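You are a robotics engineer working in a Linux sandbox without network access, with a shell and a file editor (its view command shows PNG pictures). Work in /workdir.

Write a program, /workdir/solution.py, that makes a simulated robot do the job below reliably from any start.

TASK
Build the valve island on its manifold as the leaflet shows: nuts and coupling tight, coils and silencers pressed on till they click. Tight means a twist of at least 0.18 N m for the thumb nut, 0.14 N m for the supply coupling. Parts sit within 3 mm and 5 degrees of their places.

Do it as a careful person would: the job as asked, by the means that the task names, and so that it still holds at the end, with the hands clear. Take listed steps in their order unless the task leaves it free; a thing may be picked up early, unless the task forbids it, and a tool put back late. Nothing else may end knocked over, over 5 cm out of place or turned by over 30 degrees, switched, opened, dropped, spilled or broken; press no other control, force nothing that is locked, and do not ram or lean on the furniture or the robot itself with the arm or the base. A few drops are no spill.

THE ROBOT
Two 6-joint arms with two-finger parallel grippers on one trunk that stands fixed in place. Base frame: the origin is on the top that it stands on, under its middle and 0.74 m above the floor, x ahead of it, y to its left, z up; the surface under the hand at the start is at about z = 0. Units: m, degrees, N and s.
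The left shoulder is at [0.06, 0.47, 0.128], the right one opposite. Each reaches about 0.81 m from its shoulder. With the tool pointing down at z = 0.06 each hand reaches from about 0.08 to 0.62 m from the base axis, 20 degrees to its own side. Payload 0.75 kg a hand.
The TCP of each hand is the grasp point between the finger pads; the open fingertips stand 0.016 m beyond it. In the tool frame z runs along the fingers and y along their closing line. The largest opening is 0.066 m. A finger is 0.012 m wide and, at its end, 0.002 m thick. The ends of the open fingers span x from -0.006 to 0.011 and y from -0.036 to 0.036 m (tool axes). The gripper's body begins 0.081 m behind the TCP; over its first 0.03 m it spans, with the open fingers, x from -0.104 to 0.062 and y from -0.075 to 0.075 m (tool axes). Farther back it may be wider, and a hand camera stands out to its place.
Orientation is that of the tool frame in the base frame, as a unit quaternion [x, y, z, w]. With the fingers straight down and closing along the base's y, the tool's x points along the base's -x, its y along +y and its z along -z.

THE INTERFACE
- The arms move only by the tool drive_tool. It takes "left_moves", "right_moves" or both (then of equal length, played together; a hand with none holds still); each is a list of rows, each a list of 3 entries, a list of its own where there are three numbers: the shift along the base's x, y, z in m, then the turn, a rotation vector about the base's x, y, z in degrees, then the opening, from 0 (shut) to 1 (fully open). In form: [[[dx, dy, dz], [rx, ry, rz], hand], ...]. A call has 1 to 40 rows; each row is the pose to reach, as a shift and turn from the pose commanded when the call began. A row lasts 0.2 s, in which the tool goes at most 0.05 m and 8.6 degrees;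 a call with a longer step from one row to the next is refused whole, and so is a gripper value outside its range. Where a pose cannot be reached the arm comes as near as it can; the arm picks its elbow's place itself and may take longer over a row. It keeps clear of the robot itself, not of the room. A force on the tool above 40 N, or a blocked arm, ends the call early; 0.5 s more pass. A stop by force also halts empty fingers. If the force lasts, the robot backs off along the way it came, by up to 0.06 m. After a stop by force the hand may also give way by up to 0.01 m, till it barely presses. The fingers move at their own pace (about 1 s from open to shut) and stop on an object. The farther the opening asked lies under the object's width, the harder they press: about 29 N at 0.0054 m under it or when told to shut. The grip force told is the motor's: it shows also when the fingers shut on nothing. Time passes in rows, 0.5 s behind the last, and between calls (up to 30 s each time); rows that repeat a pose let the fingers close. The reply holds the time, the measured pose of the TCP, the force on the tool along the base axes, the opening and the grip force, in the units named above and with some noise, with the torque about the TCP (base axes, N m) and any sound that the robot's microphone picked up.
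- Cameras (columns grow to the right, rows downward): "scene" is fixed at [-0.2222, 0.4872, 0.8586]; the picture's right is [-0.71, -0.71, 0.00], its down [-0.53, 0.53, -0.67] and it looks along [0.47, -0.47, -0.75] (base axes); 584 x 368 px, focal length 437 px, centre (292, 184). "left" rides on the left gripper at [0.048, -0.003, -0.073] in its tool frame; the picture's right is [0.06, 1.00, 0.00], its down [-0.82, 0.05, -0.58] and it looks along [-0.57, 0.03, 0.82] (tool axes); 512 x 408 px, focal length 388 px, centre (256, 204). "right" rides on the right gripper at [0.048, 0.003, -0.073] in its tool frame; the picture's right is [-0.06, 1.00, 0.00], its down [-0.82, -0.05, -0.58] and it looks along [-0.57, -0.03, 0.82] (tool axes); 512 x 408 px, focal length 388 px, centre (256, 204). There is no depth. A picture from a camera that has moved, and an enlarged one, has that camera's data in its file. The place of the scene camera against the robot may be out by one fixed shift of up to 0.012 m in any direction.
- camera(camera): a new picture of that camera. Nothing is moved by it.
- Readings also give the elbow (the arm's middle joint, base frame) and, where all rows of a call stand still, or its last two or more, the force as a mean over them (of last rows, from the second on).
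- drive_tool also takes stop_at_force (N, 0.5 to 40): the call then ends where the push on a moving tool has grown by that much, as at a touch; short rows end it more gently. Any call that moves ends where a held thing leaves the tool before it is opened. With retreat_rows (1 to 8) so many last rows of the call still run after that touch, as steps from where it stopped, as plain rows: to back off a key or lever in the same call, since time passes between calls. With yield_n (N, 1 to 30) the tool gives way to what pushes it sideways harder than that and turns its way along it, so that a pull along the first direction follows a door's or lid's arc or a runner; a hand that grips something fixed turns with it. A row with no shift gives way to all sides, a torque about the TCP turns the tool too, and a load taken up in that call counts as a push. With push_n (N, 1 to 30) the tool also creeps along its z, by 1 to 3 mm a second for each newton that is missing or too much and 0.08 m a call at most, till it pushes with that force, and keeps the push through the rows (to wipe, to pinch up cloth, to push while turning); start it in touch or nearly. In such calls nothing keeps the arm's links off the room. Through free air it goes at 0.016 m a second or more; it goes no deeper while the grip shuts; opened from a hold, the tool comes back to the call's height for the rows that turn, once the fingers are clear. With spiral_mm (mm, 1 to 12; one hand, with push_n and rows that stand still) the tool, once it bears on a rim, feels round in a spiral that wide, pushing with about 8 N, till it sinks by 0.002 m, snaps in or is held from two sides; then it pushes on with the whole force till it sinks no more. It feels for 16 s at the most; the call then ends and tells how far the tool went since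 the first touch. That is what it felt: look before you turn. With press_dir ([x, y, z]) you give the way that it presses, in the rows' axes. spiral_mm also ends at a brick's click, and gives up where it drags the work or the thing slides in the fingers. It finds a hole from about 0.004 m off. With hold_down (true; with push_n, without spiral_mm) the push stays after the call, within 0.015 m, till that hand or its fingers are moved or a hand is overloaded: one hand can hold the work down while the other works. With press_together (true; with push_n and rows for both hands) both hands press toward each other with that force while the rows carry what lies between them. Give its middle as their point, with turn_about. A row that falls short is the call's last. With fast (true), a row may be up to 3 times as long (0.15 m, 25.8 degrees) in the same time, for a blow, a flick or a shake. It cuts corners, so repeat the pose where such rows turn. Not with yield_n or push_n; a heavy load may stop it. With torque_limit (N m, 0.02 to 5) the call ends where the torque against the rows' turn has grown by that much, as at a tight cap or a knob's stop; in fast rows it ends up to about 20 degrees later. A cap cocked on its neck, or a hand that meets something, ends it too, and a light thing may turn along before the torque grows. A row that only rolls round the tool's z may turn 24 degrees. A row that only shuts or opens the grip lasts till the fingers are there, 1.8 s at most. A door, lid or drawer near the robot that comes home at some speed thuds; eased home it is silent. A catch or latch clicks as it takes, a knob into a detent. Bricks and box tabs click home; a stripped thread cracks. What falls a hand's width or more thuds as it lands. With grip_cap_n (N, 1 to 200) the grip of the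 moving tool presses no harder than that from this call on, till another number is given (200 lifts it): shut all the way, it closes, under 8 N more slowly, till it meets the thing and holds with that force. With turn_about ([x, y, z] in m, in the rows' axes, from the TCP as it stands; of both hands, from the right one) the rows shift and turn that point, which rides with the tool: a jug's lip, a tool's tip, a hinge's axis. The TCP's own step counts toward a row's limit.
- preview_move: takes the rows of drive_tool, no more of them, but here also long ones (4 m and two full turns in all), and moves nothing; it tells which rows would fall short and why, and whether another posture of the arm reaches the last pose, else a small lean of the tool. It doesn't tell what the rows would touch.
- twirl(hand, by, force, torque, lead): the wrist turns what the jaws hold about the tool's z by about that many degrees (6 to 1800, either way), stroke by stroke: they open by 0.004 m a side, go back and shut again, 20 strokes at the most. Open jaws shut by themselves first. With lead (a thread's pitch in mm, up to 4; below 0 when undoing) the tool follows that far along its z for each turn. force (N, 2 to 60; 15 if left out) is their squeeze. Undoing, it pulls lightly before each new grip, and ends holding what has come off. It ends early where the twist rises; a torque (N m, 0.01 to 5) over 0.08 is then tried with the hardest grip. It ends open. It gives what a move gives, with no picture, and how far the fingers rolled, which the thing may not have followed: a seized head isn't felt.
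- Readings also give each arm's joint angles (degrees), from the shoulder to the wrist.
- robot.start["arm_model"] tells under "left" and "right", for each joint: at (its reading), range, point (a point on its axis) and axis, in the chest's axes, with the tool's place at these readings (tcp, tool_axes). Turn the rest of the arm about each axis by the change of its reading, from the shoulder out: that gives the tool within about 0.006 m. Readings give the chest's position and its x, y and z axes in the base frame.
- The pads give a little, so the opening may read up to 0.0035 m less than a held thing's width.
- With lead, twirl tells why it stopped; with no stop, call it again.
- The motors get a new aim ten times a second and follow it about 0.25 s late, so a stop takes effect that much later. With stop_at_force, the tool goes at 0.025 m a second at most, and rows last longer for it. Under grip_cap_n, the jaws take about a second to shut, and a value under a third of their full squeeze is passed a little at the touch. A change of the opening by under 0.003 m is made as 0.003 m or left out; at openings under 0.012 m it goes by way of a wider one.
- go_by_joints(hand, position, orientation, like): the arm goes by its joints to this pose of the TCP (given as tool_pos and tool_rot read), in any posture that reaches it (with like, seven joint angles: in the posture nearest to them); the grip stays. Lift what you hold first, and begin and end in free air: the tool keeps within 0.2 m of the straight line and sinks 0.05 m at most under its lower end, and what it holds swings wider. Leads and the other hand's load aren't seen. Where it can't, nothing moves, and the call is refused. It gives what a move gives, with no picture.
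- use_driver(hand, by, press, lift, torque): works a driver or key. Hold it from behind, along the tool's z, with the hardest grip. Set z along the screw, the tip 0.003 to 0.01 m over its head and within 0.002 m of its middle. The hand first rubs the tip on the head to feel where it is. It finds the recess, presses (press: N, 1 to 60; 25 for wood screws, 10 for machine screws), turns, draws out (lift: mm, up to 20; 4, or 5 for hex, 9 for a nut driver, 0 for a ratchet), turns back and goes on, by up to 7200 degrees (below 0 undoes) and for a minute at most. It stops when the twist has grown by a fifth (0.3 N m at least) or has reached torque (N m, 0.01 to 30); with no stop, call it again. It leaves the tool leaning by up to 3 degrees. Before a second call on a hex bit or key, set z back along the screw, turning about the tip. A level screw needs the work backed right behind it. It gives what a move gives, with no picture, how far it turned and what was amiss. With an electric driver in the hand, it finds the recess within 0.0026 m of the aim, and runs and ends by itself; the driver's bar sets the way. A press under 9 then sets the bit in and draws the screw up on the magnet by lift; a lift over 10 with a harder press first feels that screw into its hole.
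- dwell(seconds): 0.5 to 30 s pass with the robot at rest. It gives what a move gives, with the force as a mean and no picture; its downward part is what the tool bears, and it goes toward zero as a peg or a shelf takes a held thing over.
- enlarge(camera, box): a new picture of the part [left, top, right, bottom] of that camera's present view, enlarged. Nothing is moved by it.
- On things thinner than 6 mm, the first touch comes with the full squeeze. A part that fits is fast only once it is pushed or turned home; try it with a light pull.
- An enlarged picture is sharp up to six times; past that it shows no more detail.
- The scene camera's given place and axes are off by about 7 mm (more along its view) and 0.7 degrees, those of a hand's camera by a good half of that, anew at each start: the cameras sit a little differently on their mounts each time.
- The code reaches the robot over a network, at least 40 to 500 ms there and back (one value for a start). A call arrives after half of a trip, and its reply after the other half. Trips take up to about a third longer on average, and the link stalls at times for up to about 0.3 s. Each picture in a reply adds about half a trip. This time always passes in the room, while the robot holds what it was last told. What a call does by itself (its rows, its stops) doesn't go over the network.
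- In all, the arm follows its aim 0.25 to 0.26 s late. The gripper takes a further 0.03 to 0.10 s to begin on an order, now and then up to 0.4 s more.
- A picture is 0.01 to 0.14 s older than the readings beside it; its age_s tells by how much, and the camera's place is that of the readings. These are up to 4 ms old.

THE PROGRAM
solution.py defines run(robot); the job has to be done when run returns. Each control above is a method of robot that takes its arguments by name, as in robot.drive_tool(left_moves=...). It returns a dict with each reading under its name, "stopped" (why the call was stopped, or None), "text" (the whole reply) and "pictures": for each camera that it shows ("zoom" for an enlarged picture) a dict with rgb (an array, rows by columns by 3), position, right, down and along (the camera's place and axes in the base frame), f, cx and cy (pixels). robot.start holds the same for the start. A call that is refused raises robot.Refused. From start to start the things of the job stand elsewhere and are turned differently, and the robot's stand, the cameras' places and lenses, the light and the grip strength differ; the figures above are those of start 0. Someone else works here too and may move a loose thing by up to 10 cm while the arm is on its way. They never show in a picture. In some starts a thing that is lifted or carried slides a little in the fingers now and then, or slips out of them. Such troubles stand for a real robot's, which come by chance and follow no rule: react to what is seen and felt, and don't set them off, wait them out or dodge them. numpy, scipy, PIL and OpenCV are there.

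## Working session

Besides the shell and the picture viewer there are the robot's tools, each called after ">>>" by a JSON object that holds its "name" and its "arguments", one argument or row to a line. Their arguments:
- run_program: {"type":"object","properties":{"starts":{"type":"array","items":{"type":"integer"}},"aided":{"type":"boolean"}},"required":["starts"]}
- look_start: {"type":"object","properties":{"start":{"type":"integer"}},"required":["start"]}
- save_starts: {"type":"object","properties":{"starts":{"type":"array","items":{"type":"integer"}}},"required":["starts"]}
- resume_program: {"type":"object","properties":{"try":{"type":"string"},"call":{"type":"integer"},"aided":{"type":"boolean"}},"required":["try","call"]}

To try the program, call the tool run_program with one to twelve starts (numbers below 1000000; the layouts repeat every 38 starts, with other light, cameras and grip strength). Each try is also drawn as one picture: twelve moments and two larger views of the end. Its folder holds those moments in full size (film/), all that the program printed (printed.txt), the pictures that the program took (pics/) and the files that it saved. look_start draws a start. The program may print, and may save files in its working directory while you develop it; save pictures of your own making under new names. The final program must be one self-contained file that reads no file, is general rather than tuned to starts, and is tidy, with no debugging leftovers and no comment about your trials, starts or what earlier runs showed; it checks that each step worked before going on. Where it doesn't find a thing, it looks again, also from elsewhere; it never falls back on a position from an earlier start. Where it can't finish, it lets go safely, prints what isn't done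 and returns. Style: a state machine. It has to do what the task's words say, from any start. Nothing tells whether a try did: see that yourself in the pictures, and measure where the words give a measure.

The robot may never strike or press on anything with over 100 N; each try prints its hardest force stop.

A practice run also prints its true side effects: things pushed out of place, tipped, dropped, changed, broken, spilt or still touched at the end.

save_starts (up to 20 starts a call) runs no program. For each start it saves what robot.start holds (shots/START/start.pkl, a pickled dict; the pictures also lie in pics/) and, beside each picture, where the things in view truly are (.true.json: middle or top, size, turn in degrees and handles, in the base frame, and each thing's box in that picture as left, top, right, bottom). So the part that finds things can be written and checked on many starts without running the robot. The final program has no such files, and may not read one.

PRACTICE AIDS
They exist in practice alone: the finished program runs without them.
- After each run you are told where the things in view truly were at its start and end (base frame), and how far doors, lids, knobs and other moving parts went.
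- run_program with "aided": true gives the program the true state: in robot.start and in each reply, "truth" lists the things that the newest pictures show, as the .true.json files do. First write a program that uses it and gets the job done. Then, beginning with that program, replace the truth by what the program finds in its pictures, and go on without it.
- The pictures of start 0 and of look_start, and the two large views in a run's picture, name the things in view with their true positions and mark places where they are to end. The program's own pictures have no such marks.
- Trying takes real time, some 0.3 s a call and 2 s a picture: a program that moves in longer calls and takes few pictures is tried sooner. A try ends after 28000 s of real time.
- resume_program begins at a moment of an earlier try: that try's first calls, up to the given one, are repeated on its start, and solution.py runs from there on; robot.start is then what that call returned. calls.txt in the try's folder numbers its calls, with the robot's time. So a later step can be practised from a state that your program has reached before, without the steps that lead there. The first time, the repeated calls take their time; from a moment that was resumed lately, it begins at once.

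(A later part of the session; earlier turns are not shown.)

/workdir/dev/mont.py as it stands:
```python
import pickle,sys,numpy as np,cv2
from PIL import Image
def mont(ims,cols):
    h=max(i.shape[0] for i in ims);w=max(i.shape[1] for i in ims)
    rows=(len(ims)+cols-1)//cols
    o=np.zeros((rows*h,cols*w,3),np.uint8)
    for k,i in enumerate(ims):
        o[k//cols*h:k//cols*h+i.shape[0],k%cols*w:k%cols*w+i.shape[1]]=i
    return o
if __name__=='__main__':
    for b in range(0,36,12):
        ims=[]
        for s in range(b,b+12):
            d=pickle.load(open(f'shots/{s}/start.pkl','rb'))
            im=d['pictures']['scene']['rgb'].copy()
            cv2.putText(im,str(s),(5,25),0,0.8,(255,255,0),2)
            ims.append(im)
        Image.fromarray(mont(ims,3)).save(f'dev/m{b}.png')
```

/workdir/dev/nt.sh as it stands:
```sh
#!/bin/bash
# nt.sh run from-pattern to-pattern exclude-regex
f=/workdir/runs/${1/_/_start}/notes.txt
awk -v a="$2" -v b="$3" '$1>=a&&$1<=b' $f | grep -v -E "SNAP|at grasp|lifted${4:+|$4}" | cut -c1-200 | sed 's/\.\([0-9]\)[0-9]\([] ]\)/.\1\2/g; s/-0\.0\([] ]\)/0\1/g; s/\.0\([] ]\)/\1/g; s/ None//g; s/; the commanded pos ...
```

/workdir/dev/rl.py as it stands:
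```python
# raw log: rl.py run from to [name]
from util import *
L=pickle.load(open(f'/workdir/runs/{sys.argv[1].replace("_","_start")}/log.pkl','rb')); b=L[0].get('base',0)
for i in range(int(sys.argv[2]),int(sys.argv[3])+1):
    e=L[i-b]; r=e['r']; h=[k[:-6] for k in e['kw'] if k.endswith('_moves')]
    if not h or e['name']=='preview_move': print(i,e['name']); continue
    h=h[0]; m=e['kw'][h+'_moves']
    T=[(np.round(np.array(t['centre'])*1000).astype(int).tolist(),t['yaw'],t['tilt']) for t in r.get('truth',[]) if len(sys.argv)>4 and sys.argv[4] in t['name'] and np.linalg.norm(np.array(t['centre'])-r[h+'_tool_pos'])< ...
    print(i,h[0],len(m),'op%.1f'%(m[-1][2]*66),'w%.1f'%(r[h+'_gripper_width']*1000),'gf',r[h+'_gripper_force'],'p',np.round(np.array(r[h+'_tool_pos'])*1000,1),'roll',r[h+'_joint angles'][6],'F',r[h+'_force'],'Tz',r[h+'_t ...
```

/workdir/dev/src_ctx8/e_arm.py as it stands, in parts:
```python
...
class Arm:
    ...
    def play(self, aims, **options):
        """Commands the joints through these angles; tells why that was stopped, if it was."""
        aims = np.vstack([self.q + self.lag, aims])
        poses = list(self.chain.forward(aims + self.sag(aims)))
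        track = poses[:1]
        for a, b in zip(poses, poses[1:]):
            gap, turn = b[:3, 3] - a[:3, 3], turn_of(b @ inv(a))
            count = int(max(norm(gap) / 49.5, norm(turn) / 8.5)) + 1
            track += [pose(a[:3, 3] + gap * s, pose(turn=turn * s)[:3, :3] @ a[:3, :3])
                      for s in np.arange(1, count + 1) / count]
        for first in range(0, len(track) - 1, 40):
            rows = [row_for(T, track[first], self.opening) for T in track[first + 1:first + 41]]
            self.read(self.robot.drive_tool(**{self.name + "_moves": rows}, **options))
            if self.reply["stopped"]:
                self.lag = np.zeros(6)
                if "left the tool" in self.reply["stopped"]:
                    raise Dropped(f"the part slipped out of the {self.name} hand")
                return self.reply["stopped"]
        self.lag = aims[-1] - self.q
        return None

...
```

```bash
cd /workdir/dev && ./nt.sh 032_14 500 640 "TRUE|island|held|error|STATE|hover|close|reached|between" | cut -c1-130; grep -h "pushed" ../runs/03[012]_*/notes.txt | grep snap | awk '{print $3}' | sort -n | uniq -c
```

```text
507 gripped 22.9 24 33.2 [0 0.6 0.8 -0.1 -0.9 0]
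516 aligned (0 0) [-0.1 0.2 31.7 0.3 -0.7 0] 2
517 dipped [0.6 -0.7 20.6 -0.1 -1.7 0]
518 sunk 14 [1 -1.3 14.1 0 0.1 -0.2]
519 sunk -3 [0.7 -1.2 0.9 0 0.3 -0.3]
520 pushed 6 [1.1 -1.4 0.5 -0.5 0.7 -0.9] (7.9 9.1 14.30)
521 pushed 12 [1.2 -1.9 0.4 -1.6 1.5 -1.5] (9.1 7.2 18.00)
522 pushed 18 [1.6 -2 0.4 -2 1.6 -1.7] (14.1 13.1 22.40)
523 pushed 24 [1.7 -2.8 -0.3 -3 2.1 -2.2] (18.2 15.3 26.10)
524 pushed 30 [0.5 -3.7 -0.9 -3.4 2.5 -2.3] (2.4 5.1 1.90) stopped in row 5 (right hand): the force on the tool passed its limit a
526 released [0.7 -3.7 -1.7 -3.4 2.4 -2.3]
530 inspect coil on station 1 0.6 0.6 [-0.1 -0.1 0.9 -0.4 0.3 -2.6] (0.6 0.6 0.6 0.2 0.2 0.22)
530 MOVE coil on station 1 right 2 1 False [315.5 -7.5] [309.1 -7.4 78]
538 gripped 22.9 24 33.1 [1.3 -0.2 1.1 -0.5 0.1 0.1]
544 aligned (0 0) [0.6 -0.1 30.4 -2 -0.4 0.2] 0
545 dipped [0.2 -1.5 20 -2.3 -1.2 0.2]
546 sunk 14 [0.5 -1.9 14.1 0.2 0 0.3]
547 sunk -3 [0.8 -1.4 1.1 0.4 0.2 0.2]
548 pushed 6 [1.2 -1.3 0.7 0 0.6 -0.4] (6.4 7.6 15.10)
549 pushed 12 [1.4 -2 0.7 -1 1.2 -0.8] (9.1 3.8 16.70)
550 pushed 18 [1.8 -2.2 0.7 -1.6 1.5 -1.1] (13.7 13.3 22.60)
551 pushed 24 [1.9 -2.9 0 -2.3 1.9 -1.6] (17.6 14.1 25.00)
552 pushed 30 [0.7 -5.6 -3 -3.2 2.4 -1.7] (1.8 4.9 -0.70) stopped in row 5 (right hand): the force on the tool passed its limit at
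554 released [0.8 -5.6 -3.3 -3.2 2.4 -1.8]
558 inspect coil on station 1 0.6 0.6 [0 -0.3 1.1 -0.3 0.9 -2.1] (0.6 0.6 0.6 0.2 0.2 0.24)
558 MOVE coil on station 1 right 2 1 False [315.3 -7.8] [309.1 -7.4 78]
566 gripped 22.9 24 33.4 [0.2 0.3 1.4 -0.3 0.5 0.3]
572 aligned (0 0) [0.4 0 31.7 0.3 0.2 0] 0
573 dipped [0.4 -1.7 20.9 -0.1 -0.8 0]
574 sunk 14 [0 -1.5 13.5 -0.1 0 -0.2]
575 sunk -3 [-0.1 -1.2 0.5 0.3 0 -0.3]
576 pushed 6 [0.2 -1.4 0.4 0 0.1 -0.5] (4.7 6.7 15.80)
577 pushed 12 [0.7 -1.7 0.2 -0.9 0.6 -1.1] (6.8 4.8 19.90)
578 pushed 18 [1.3 -1.6 -0.6 -1.3 0.8 -1.4] (10.8 5.9 24.30) snap
580 released [1 -1.7 -0.9 -1.5 0.9 -1.5]
584 inspect coil on station 1 0.6 0.6 [0 0.1 -0.3 -0.1 0.2 -1.8] (0.6 0.6 0.3 0.1 0.2 0.22)
584 MOVE coil on station 2 right 0 0.7 False [432.4 -338.4] [309.9 -45.4 78]
594 gripped 22.9 24 33 [-0.1 -1.1 1.5 -0.2 0 0.1]
603 aligned (0 0) [0.4 0.1 31.7 -0.6 0 0] 2
604 dipped [-0.2 -0.9 20.1 -1.3 -1 0]
605 sunk 14 [-1.4 -1.2 13.2 0.2 0 0.2]
606 sunk -3 [-1.2 -0.8 0.2 0 0.2 0.1]
607 pushed 6 [-1.1 -0.6 0.1 0 0.2 0.1] (4.2 3.8 16.60)
608 pushed 12 [-1 -0.8 0.1 0 0.3 0] (-0.4 -1.2 16.70)
609 pushed 18 [-0.5 -0.8 -0.6 0 0.1 0] (4.6 4.7 24.80) snap
611 released [-0.8 -0.9 -0.7 0 0.1 0]
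615 inspect coil on station 2 0.6 0.6 [-0.3 -0.1 0.2 0.2 -0.5 -0.4] (0.6 0.6 0.2 0.2 0.2 0.15)
615 MOVE coil on station 4 right 0 0.1 False [429 -233.7] [311.4 -121.4 78]
623 MOVE coil on station 4 right 3 1.5 False [428.5 -234.3] [311.4 -121.4 78]
630 gripped 22.9 24 33.3 [0 -1.1 -0.5 -0.2 -0.4 0]
636 aligned (0 0) [-0.2 0.2 31 0 -0.2 0] 0
637 dipped [0 -1.4 21.2 -0.9 -1.1 0]
638 sunk 14 [0.2 -1.5 16.3 -0.1 0.4 -0.1]
639 sunk -3 [-0.3 -1.6 0.5 0.2 0.4 -0.1]
640 pushed 6 [-0.2 -1.3 0.3 0.6 0.4 0] (2 4.6 15.30)
      3 6
     22 12
     13 18
      2 24
```

```bash
cd /workdir/dev && python3 hv.py 3 1 032_12:801,807,813
```

```text
(no output)
```

View /workdir/dev/a.png

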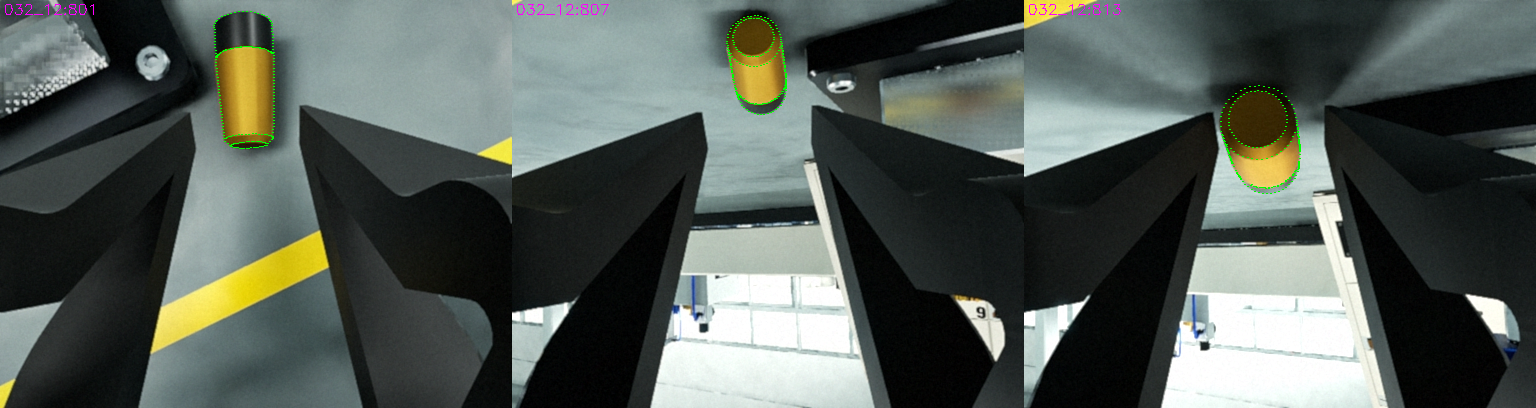

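```bash
cd /workdir/dev && cat > jq.py <<'EOF'
# jq.py run from to: joint angles relative to the first
from util import *
L=pickle.load(open(f'/workdir/runs/{sys.argv[1].replace("_","_start")}/log.pkl','rb')); b=L[0].get('base',0); q0=None
for i in range(int(sys.argv[2]),int(sys.argv[3])+1):
    e=L[i-b]; r=e['r']; h=[k[:-6] for k in e['kw'] if k.endswith('_moves')]
    if not h or e['name']!='drive_tool': continue
    h=h[0]; q=np.array(r[h+'_joint angles'])[[0,1,3,4,5,6]]
    if q0 is None: q0=q; print(q)
    print(i,np.round(q-q0,1),r[h+'_force'],r[h+'_torque'],r.get('heard') or '')
EOF
python3 jq.py 032_14 519 524; python3 jq.py 032_14 575 578; python3 jq.py 032_14 606 609; grep MOVE ../runs/032_start14/notes.txt | grep coil; grep -h reached ../runs/03[012]_*/notes.txt | awk '{printf "%.1f\n",int($3*2)/2}' | sort -n | uniq -c | tr '\n' ';'
```

```text
[  66.1   28.9   73.1  -13.5   74.4 -103.9]
519 [0. 0. 0. 0. 0. 0.] [-1.9, -3.6, -1.7] [0.21, -0.06, 0.07] 
520 [-0.2 -0.1  0.   0.6  0.   0.3] [7.9, 9.1, 14.3] [-0.15, -0.09, -0.01] 
521 [-0.8 -0.3  0.2  2.  -0.3  0.1] [9.1, 7.2, 18.0] [0.03, -0.27, 0.09] 
522 [-0.9 -0.4  0.2  2.4 -0.3  0.1] [14.1, 13.1, 22.4] [-0.05, -0.51, 0.13] 
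523 [-1.3 -0.4  0.3  3.5 -0.4  0. ] [18.2, 15.3, 26.1] [-0.06, -0.54, 0.13] 
524 [-1.4 -0.4  0.2  4.1 -0.6 -0.1] [2.4, 5.1, 1.9] [-0.13, 0.11, 0.0] 
[  65.2   30.    70.7  -10.4   76.6 -106.5]
575 [0. 0. 0. 0. 0. 0.] [-1.0, -0.8, 3.5] [0.1, 0.02, 0.04] 
576 [-0.2  0.   0.   0.3  0.   0. ] [4.7, 6.7, 15.8] [-0.17, -0.14, -0.01] 
577 [-0.6 -0.2  0.   1.4  0.   0. ] [6.8, 4.8, 19.9] [-0.07, -0.26, 0.02] 
578 [-0.8 -0.2  0.2  1.9 -0.2  0. ] [10.8, 5.9, 24.3] [-0.08, -0.53, 0.05] snap
[  57.4   27.6   73.2    3.9   81.6 -117.7]
606 [0. 0. 0. 0. 0. 0.] [-2.1, -3.6, 5.1] [0.01, -0.05, -0.03] 
607 [ 0.  -0.1  0.1 -0.1 -0.2  0.1] [4.2, 3.8, 16.6] [-0.16, 0.07, 0.0] 
608 [ 0.  -0.2  0.2  0.  -0.2  0.1] [-0.4, -1.2, 16.7] [0.07, -0.2, -0.01] 
609 [ 0.  -0.1  0.2  0.  -0.1  0.1] [4.6, 4.7, 24.8] [0.03, -0.24, 0.01] snap
497 MOVE coil on station 1 right 2 1.00 False [130.19 -231.84] [309.15 -7.46 78.00]
530 MOVE coil on station 1 right 2 1.01 False [315.59 -7.55] [309.15 -7.46 78.00]
558 MOVE coil on station 1 right 2 1.06 False [315.35 -7.84] [309.15 -7.46 78.00]
584 MOVE coil on station 2 right 0 0.78 False [432.46 -338.45] [309.91 -45.45 78.00]
615 MOVE coil on station 4 right 0 0.17 False [429.01 -233.79] [311.44 -121.43 78.00]
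623 MOVE coil on station 4 right 3 1.56 False [428.57 -234.36] [311.44 -121.43 78.00]
     16 0.0;     93 0.5;    124 1.0;     33 1.5;      7 2.0;      4 2.5;      4 3.0;      2 3.5;      1 4.0;      2 4.5;      2 5.0;      1 5.5;      1 6.0;      1 7.0;      1 7.5;
```

```bash
cd /workdir/dev && ./nt.sh 032_12 469 535 "island|held|error|STATE|hover|close|reached|between" | cut -c1-130; ls ../runs/032_start12; grep -h "inspect thumb nut" -A1 ../runs/03[012]_*/notes.txt | grep TRUE | awk '{print $5}' | sort | uniq -c
```

```text
469 inspect thumb nut 2 0.5 0.7 [0 -0.1 -0.6 1 0 3.8] (0.7 0.7 0.1 0.1 0.23)
469    TRUE [277 -168 83] -179 0
469 MOVE thumb nut 1 left 6 0 False [276.7 28.7] [276.7 28.7 76]
478 gripped 25 26 27.6 [0.1 -0.3 0.3 0 0.4 -2.7]
478 sector (-164 164)
479 pulled 0 [0.3 -0.4 1.4 -1.2 0.1 -29.8] (1.9 -3.4 -8.00)
479    TRUE [277 28 86] -87 0
481 stroke 69.3 [-0.2 -0.4 1.1 -0.9 -0.7] 1 -0.10x 25 STOP
481    TRUE [277 28 86] -155 0
491 tighten (0.18x 0.11x 0.12x 0.11x 0.15x 0.14x 0.12x 0.11x 0.14x) 25
491    TRUE [277 28 86] 162 0
494    off axis [-2.1 0.2 -2.5] 1.07
496    regrip 0.53
506 tighten (0.17x 0.06x 0.16x 0.23x 0.12x 0.17x 0.18x 0.16x 0.17x) 24.2
506    TRUE [277 28 86] 129 0
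516 tighten (0.11x 0.12x 0.21x 0.21x 0.22x 0.22x 0.16x 0.15x 0.19x) 24.2
516    TRUE [277 28 86] 89 0
519    off axis [-4.1 -2.1 -2] 1.07
521    regrip -2.58
531 tighten (0.13x 0.15x 0.17x 0.21x 0.25x 0.19x 0.15x 0.16x 0.18x) 24.4
531    TRUE [277 28 86] 46 0
534    off axis [-1.3 0 -3] 1.07
535    off axis [1.6 1.9 -3.1] 1.07
calls.txt
film
film.png
log.pkl
notes.txt
pics
printed.txt
snap_1020.pkl
snap_111.pkl
snap_120.pkl
snap_142.pkl
snap_151.pkl
snap_171.pkl
snap_189.pkl
snap_198.pkl
snap_216.pkl
snap_232.pkl
snap_241.pkl
snap_259.pkl
snap_277.pkl
snap_288.pkl
snap_304.pkl
snap_333.pkl
snap_347.pkl
snap_370.pkl
snap_388.pkl
snap_400.pkl
snap_417.pkl
snap_469.pkl
snap_597.pkl
snap_60.pkl
snap_618.pkl
snap_630.pkl
snap_646.pkl
snap_657.pkl
snap_658.pkl
snap_663.pkl
snap_671.pkl
snap_676.pkl
snap_681.pkl
snap_686.pkl
snap_704.pkl
snap_724.pkl
snap_735.pkl
snap_752.pkl
snap_768.pkl
snap_785.pkl
snap_797.pkl
snap_805.pkl
snap_827.pkl
snap_845.pkl
snap_855.pkl
snap_872.pkl
snap_890.pkl
snap_92.pkl
solution.py
      7 83.00]
     19 84.00]
      1 85.00]
      1 86.00]
      2 87.00]
      3 88.00]
```

```bash
cd /workdir/dev && ./nt.sh 032_12 535 597 "island|held|error|STATE|hover|close|reached|between" | cut -c1-130;  ./nt.sh 032_12 356 368; python3 rl.py 032_12 478 500 nut | cut -c1-150; python3 - <<'EOF'
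from util import *
L=pickle.load(open('/workdir/runs/032_start12/log.pkl','rb'))
for i in (277,304,333,370,469,597):
  for j in range(i,i-3,-1):
    T=[(t['name'][:5],np.round(np.array(t['centre'])*1000).astype(int).tolist(),t['yaw'],t['tilt']) for t in L[j]['r'].get('truth',[]) if t['name'] in('clamp bar','thumb nut') or 'valve' in t['name'] or 'blank' in t['name']]
    if T: print(j,T); break
print([t for t in L[597]['r'].get('truth',[]) if 'nut' in t['name']][:1])
EOF
```

```text
535    off axis [1.6 1.9 -3.1] 1.07
536    off axis [-0.3 0.3 -3.2] 1.07
538    regrip -0.33
548 tighten (0.21x 0.16x 0.14x 0.26x 0.27x 0.26x 0.27x 0.15x 0.19x) 24.2
548    TRUE [277 28 85] 2 0
552    regrip -0.76
562 tighten (0.19x 0.20x 0.19x 0.15x 0.13x 0.11x 0.13x 0.18x 0.16x) 24.2
562    TRUE [277 28 85] -42 0
566    regrip -1.28
576 tighten (0.13x 0.10x 0.12x 0.14x 0.10x 0.11x 0.17x 0.16x 0.18x) 24.2
576    TRUE [277 28 85] -86 0
580    regrip -1.93
590 tighten (0.15x 0.16x 0.15x 0.19x 0.17x 0.17x 0.19x 0.16x 0.16x) 24.2
590    TRUE [277 28 85] -130 0
593 released [-0.7 -1.7 -1 -1 2.1 89.7]
597 inspect thumb nut 1 0.6 0.8 [-0.1 0.2 1.5 0.7 0.8 -3.8] (0.8 0.8 0.8 0.1 0.19)
597    TRUE [277 28 85] -131 0
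597 MOVE coil on station 1 right 0 0.6 False [276.8 -272.4] [305.3 -12.5 78]
356 pulled 0.3 [1.9 -1.6 1.7 -1.3 -0.7 -37.7] (-1.9 4.1 -19.50)
356    TRUE [277 28 87] -158 0
357 STATE fasten
358 stroke 129.1 [-3 -0.7 0.7 -1.6 -1.6] 0.9 0.07x 25
358    TRUE [277 28 87] 73 0
362    regrip 1.13
363 stroke 160.8 [-2.1 0.8 1.2 -1.1 0.1] 0.4 0.08x 25
363    TRUE [277 28 86] -87 0
366 released [-2.5 0.9 0.7 -1.2 0.1 -28]
368 STATE inspect
478 l 1 op0.0 w25.0 gf 27.6 p [276.5  30.9  98.3] roll -26.6 F [0.0, 1.7, -0.9] Tz 0.02 [([277, 28, 86], -87.0, 0)]  
479 l 3 op0.0 w25.0 gf 28.3 p [276.5  30.9  98.4] roll -26.6 F [1.9, -3.4, -8.0] Tz 0.01 [([277, 28, 86], -87.0, 0)]  
480 l 3 op0.0 w25.0 gf 27.9 p [276.6  31.   98.2] roll -26.6 F [2.1, -3.4, 12.6] Tz -0.03 [([277, 28, 86], -87.0, 0)]  
481 l 17 op0.0 w25.0 gf 27.8 p [276.   31.5  98.2] roll -96.0 F [-0.2, 0.7, -0.7] Tz -0.08 [([277, 28, 86], -155.0, 0)] stopped in row 10 (left hand):
482 l 3 op0.0 w25.0 gf 28.0 p [276.   31.5  98.1] roll -95.3 F [-1.1, -0.8, 9.6] Tz -0.04 [([277, 28, 86], -155.0, 0)]  
483 l 1 op0.0 w25.0 gf 28.3 p [276.   31.6  98.1] roll -99.4 F [-1.4, 1.6, 7.7] Tz 0.18 [([277, 28, 86], -159.0, 0)]  
484 l 1 op0.0 w25.0 gf 27.5 p [276.   31.6  98. ] roll -104.3 F [1.8, -2.2, 8.0] Tz 0.09 [([277, 28, 86], -163.0, 0)]  
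485 l 1 op0.0 w25.0 gf 28.3 p [276.   31.7  98. ] roll -109.4 F [0.5, -0.6, 7.0] Tz 0.11 [([277, 28, 86], -168.0, 0)]  
486 l 1 op0.0 w25.0 gf 27.9 p [276.   31.8  97.9] roll -114.4 F [0.7, -0.6, 7.9] Tz 0.1 [([277, 28, 86], -173.0, 0)]  
487 l 1 op0.0 w25.0 gf 28.0 p [276.   31.8  97.9] roll -119.5 F [-0.2, 0.1, 7.9] Tz 0.14 [([277, 28, 86], -178.0, 0)]  
488 l 1 op0.0 w25.0 gf 28.4 p [276.   31.9  97.8] roll -124.7 F [-1.7, 1.9, 6.4] Tz 0.13 [([277, 28, 86], 177.0, 0)]  
489 l 1 op0.0 w25.0 gf 28.1 p [276.1  31.9  97.8] roll -129.7 F [-2.5, 1.9, 5.1] Tz 0.11 [([277, 28, 86], 172.0, 0)]  
490 l 1 op0.0 w25.0 gf 28.3 p [276.1  32.   97.8] roll -134.5 F [-2.0, 2.6, 5.9] Tz 0.1 [([277, 28, 86], 167.0, 0)]  
491 l 1 op0.0 w25.0 gf 28.0 p [276.1  32.   97.7] roll -139.5 F [-1.8, 1.9, 6.5] Tz 0.13 [([277, 28, 86], 162.0, 0)]  
492 l 3 op0.0 w25.0 gf 28.0 p [276.1  32.   97.7] roll -139.1 F [-1.4, 4.4, 2.3] Tz -0.04 [([277, 28, 86], 163.0, 0)]  
493 l 1 op32.0 w32.0 gf 0.1 p [276.2  31.7  97.3] roll -138.8 F [-1.9, 4.5, -1.2] Tz 0.01 [([277, 28, 86], 163.0, 0)]  
494 l 37 op32.0 w32.0 gf 0.1 p [274.3  31.2  94.4] roll 160.9 F [-1.5, 2.7, -0.2] Tz 0.01 [([277, 28, 86], 163.0, 0)]  
495 l 4 op32.0 w32.0 gf 0.2 p [279.3  31.5  99.2] roll 161.3 F [1.1, -2.2, 1.4] Tz 0.0 [([277, 28, 86], 163.0, 0)]  
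496 l 1 op0.0 w25.0 gf 28.2 p [276.9  30.8  98.6] roll 161.3 F [0.0, -2.2, 8.7] Tz -0.03 [([277, 28, 86], 163.0, 0)]  
497 l 3 op0.0 w25.0 gf 28.4 p [276.9  30.8  98.6] roll 161.3 F [-1.3, 4.5, 4.4] Tz 0.02 [([277, 28, 86], 163.0, 0)]  
498 l 1 op0.0 w25.0 gf 28.2 p [276.8  30.8  98.5] roll 157.4 F [-0.1, 3.4, 6.0] Tz 0.17 [([277, 28, 86], 159.0, 0)]  
499 l 1 op0.0 w24.7 gf 28.0 p [276.6  30.6  98.4] roll 152.1 F [-0.6, 0.0, 6.9] Tz 0.05 [([277, 28, 86], 156.0, 0)]  
500 l 1 op0.0 w24.4 gf 27.4 p [276.2  29.8  98.4] roll 147.4 F [-1.2, 1.5, 5.7] Tz 0.16 [([277, 28, 86], 156.0, 0)]  
277 [('silve', [295, -127, 74], -90.0, 0), ('red a', [295, -51, 74], -90.0, 0), ('silve', [295, -13, 74], -90.0, 0), ('blank', [295, -89, 59], -90.0, 0), ('clamp', [277, -69, 94], -90.0, 2), ('thumb', [391, 443, 8], -145.0, 0), ('thumb', [398, 21, 8], 57.0, 0)]
304 [('silve', [295, -127, 74], -90.0, 0), ('red a', [295, -51, 74], -90.0, 0), ('silve', [295, -13, 74], -90.0, 0), ('blank', [295, -89, 59], -90.0, 0), ('clamp', [277, -70, 71], -90.0, 0), ('thumb', [276, 29, 99], 143.0, 1), ('thumb', [398, 21, 8], 57.0, 0)]
333 [('silve', [295, -127, 74], -90.0, 0), ('red a', [295, -51, 74], -90.0, 0), ('silve', [295, -13, 74], -90.0, 0), ('blank', [295, -89, 59], -90.0, 0), ('clamp', [278, -69, 71], -90.0, 0), ('thumb', [277, 28, 87], -149.0, 0), ('thumb', [398, 21, 8], 57.0, 0)]
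370 [('silve', [295, -127, 74], -90.0, 0), ('red a', [295, -51, 74], -90.0, 0), ('silve', [295, -13, 74], -90.0, 0), ('blank', [295, -89, 59], -90.0, 0), ('clamp', [278, -69, 71], -90.0, 0), ('thumb', [277, 28, 86], -87.0, 0), ('thumb', [398, 21, 8], 57.0, 0)]
469 [('silve', [295, -127, 74], -90.0, 0), ('red a', [295, -51, 74], -90.0, 0), ('silve', [295, -13, 74], -90.0, 0), ('blank', [295, -89, 59], -90.0, 0), ('clamp', [278, -70, 72], -90.0, 1), ('thumb', [277, 28, 86], -87.0, 0), ('thumb', [277, -168, 83], -179.0, 0)]
597 [('silve', [295, -127, 74], -90.0, 0), ('red a', [295, -51, 74], -90.0, 0), ('silve', [295, -13, 74], -90.0, 0), ('blank', [295, -89, 59], -90.0, 0), ('clamp', [278, -71, 72], -90.0, 1), ('thumb', [277, 28, 85], -131.0, 0), ('thumb', [277, -168, 83], -179.0, 0)]
[{'name': 'thumb nut', 'centre': [0.277, 0.028, 0.085], 'size': [0.026, 0.026, 0.015], 'yaw': -131.0, 'tilt': 0, 'foot_top_z': [0.077, 0.092]}]
```

```bash
cd /workdir/dev && for r in ../runs/03[012]_*; do n=$(basename $r); grep -E " MOVE (thumb|supply)|tighten|inspect (thumb|supply)|TRUE \[" $r/notes.txt | awk -v n=$n '/MOVE/{m=$3 $5} /tighten/{t=$0; sub(/.*\(/,"",t); sub(/\).*/,"",t); gsub(/x/,"",t); gsub(/0\./,"",t); getline u; split(u,a," "); printf "%s %s (%s) y%d; ", n, m, t, a[6]; n=""} /inspect thumb nut 1/{printf "[i1 %s] ",$10} END{print ""}'; done | cut -c1-420
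```

```text
[i1 0.19] 031_start20 thumb2 (21 29 35) y29;  thumb1 (17 18 18 22 26 28 34) y153; [i1 0.45]  supplyright (23 26 28) y-133; 
[i1 -0.39] 031_start32 thumb2 (19 24 30 29) y-72;  thumb1 (19 18 24 20 22 25 29 31) y-59; [i1 -0.93] 
[i1 -0.00] 


[i1 -0.94] 032_start11 thumb2 (22 33 34) y90; [i1 -0.63]  thumb1 (16 19 20 22 25 30 33) y-79; [i1 0.28]  supplyright (21 28 28) y-71; 
[i1 3.48] [i1 3.18] [i1 2.72] 032_start12 thumb2 (20 26 29 34) y-179;  thumb1 (18 11 12 11 15 14 12 11 14) y162;  thumb1 (17 06 16 23 12 17 18 16 17) y129;  thumb1 (11 12 21 21 22 22 16 15 19) y89;  thumb1 (13 15 17 21 25 19 15 16 18) y46;  thumb1 (21 16 14 26 27 26 27 15 19) y2;  thumb1 (19 20 19 15 13 11 13 18 16) y-42;  thumb1 (13 10 12 14 10 11 17 16 18) y-86;  thumb1 (15 16 15 19 17 17 19 16 16) y-130; [i1 1.51]
[i1 0.12] 032_start13 thumb2 (22 25 23 36 27) y18;  thumb1 (23 17 23 23 30 31) y-103; [i1 -1.36] [i1 -1.23] [i1 -0.54]  supplyleft (24 27) y108; 
[i1 4.44] [i1 4.45] [i1 3.93] [i1 -0.49] 032_start14 thumb2 (21 26 28 38) y72;  thumb1 (22 23 22 26 21) y148;  thumb1 (13 02 02 18 22 25 24 29 30) y132; [i1 0.17]  supplyleft (23 25 34) y-77; 

[i1 0.44] 032_start5 thumb2 (22 27 30) y49;  thumb1 (23 37 27 20 21 20) y11; [i1 -0.62]  thumb1 (22 22 23 21 15 25 23 27 30) y-12; [i1 -0.48]  supplyleft (23 23 29 27) y43; 
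[i1 0.03] 032_start8 thumb2 (23 32 37) y-54;  thumb1 (19 23 21 27 28 28) y127; [i1 -0.44]  supplyleft (17 25 27) y47; 
```

```bash
cd /workdir/dev && grep -h "sector" ../runs/03[012]_*/notes.txt | awk '{print $3,$4}' | sort | uniq -c | tr '\n' ';'; echo; ./nt.sh 032_9 180 330 "TRUE|island|held|error|STATE|close|reached|between" | tail -22; cat util.py | head -40; cat t69.py | head -40
```

```text
      1 (-156 -64);      1 (-160 -68);      1 (-160 -72);      1 (-164 -72);     35 (-164 164);      1 (-36 60);      1 (-52 44);      1 (8 100);
180 sunk -3 [0.7 -0.9 -0.2 0.1 0 -0.1]
181 pushed 8 [0.8 -0.8 -0.3 0.1 0 -0.2] (5.5 6.2 15.60)
183 released [1 -1 -0.5 0.1 0 -0.1]
187 inspect silver valve on station 4 0.6 0.6 [-0.4 0 -0.4 -0.1 -0.2 0] (0.6 0.6 0.3 0.23)
187 MOVE clamp bar left 4 4.5 True [423.6 302.8] [110 -60 0]
195 gripped 15.1 16 29 [0 -0.2 -0.8 0 0.4 0.3]
202 released [1.5 -0.6 -3.9 0.2 0 -0.1]
204 MOVE clamp bar right 4 1.5 False [111 -60.5] [283.3 -166.5 66]
211 guess [197 555] blanking block 38.75
211 guess [206 270] supply coupling -8.50
213 MOVE clamp bar left 0 inf False [48.8 -87.6] [283.3 -166.5 66]
import sys,os,glob,json,pickle,numpy as np,cv2
from PIL import Image
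sys.path.insert(0,'/workdir/dev')
from mont import mont
np.set_printoptions(precision=2,suppress=True,linewidth=200)
def load_src(names,g):
    for n in names: exec(compile(open(f'/workdir/src/{n}.py').read(),n,'exec'),g)
def load_run(d):
    L=pickle.load(open(d+'/log.pkl','rb'))
    fs=sorted((f for f in glob.glob(d+'/pics/*.png') if not os.path.basename(f).startswith('000_')),key=lambda f:(int(os.path.basename(f).split('_')[0]),f))
    k=len(fs)-sum(len(e['r']['pictures']) for e in L[1:])
    if 'base' not in L[0]: L[0]['base']=len(open(d+'/calls.txt').read().splitlines())-len(L)+1
    for e in L:
        if e['name']=='start': continue
        for c,p in e['r']['pictures'].items():
            assert fs[k].endswith(c+'.png'),(fs[k],c)
            p['file']=fs[k];k+=1
    return L
def pic(e):
    p=list(e['r']['pictures'].values())[0]
    if 'rgb' not in p: p['rgb']=np.array(Image.open(p['file']).convert('RGB'))
    return p
def campose(p):
    from scipy.spatial.transform import Rotation
    T=np.eye(4);T[:3,:3]=Rotation.from_matrix(np.c_[p['right'],p['down'],p['along']]).as_matrix();T[:3,3]=np.array(p['position'])*1000
    return T
def draw(view,contours,k=1,label=None,base=None):
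    im=cv2.resize(view.rgb,None,fx=k,fy=k,interpolation=cv2.INTER_CUBIC) if base is None else base
    cols=[(0,255,0),(255,0,255),(0,255,255),(255,255,0),(255,80,80)]
    for j,c in enumerate(contours):
        for u in c.pixels:
            x,y=np.round((u+0.5)*k-0.5).astype(int)
            if 0<=x<im.shape[1] and 0<=y<im.shape[0]: im[y,x]=cols[j%5]
            if k<=1 and 0<=x<im.shape[1]-1 and 0<=y<im.shape[0]: im[y,x+1]=cols[j%5]
    if label is not None: cv2.putText(im,str(label),(3,14),0,0.5,(255,0,255),1)
    return im
def save(ims,cols,f='/workdir/dev/a.png'): Image.fromarray(mont(ims,cols)).save(f)
from lay import *
note=lambda *a:None
def plan(n):
    sc=layout(n); out=[]; k=0
    while True:
        seat=sc.next_seat()
        if seat is None: break
        ms=[Moves(sc,seat,p).best() for p in sc.loose if p.kind is seat.kind]
        if not ms: seat.filled=True; continue
        m=min(ms,key=lambda m:m.cost-100*m.part.perched); k+=1; seat.attempts+=1
        if m.cost>12 or m.play<14 or seat.attempts>3: out.append('%s %s c%.0f p%d %s'%(seat.name[:6]+seat.name[-1],m.arm.name[0],m.cost,m.play,m.part.place.astype(int).tolist()))
        if np.isinf(m.cost) or seat.attempts>5: sc.loose.remove(m.part); seat.filled=True; continue
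        if m.relay: m.part.T=m.goal
        else:
            if seat.kind.fixing=='screw':
                try: Fitting(Eyes(sc),m,seat).plan_strokes()
                except Trouble as e: out.append(str(e))
            sc.loose.remove(m.part); seat.filled=True
    print(n,k,'; '.join(out),flush=True)
import lay; lay.note=note
for n in map(int,sys.argv[1:]): plan(n)
```

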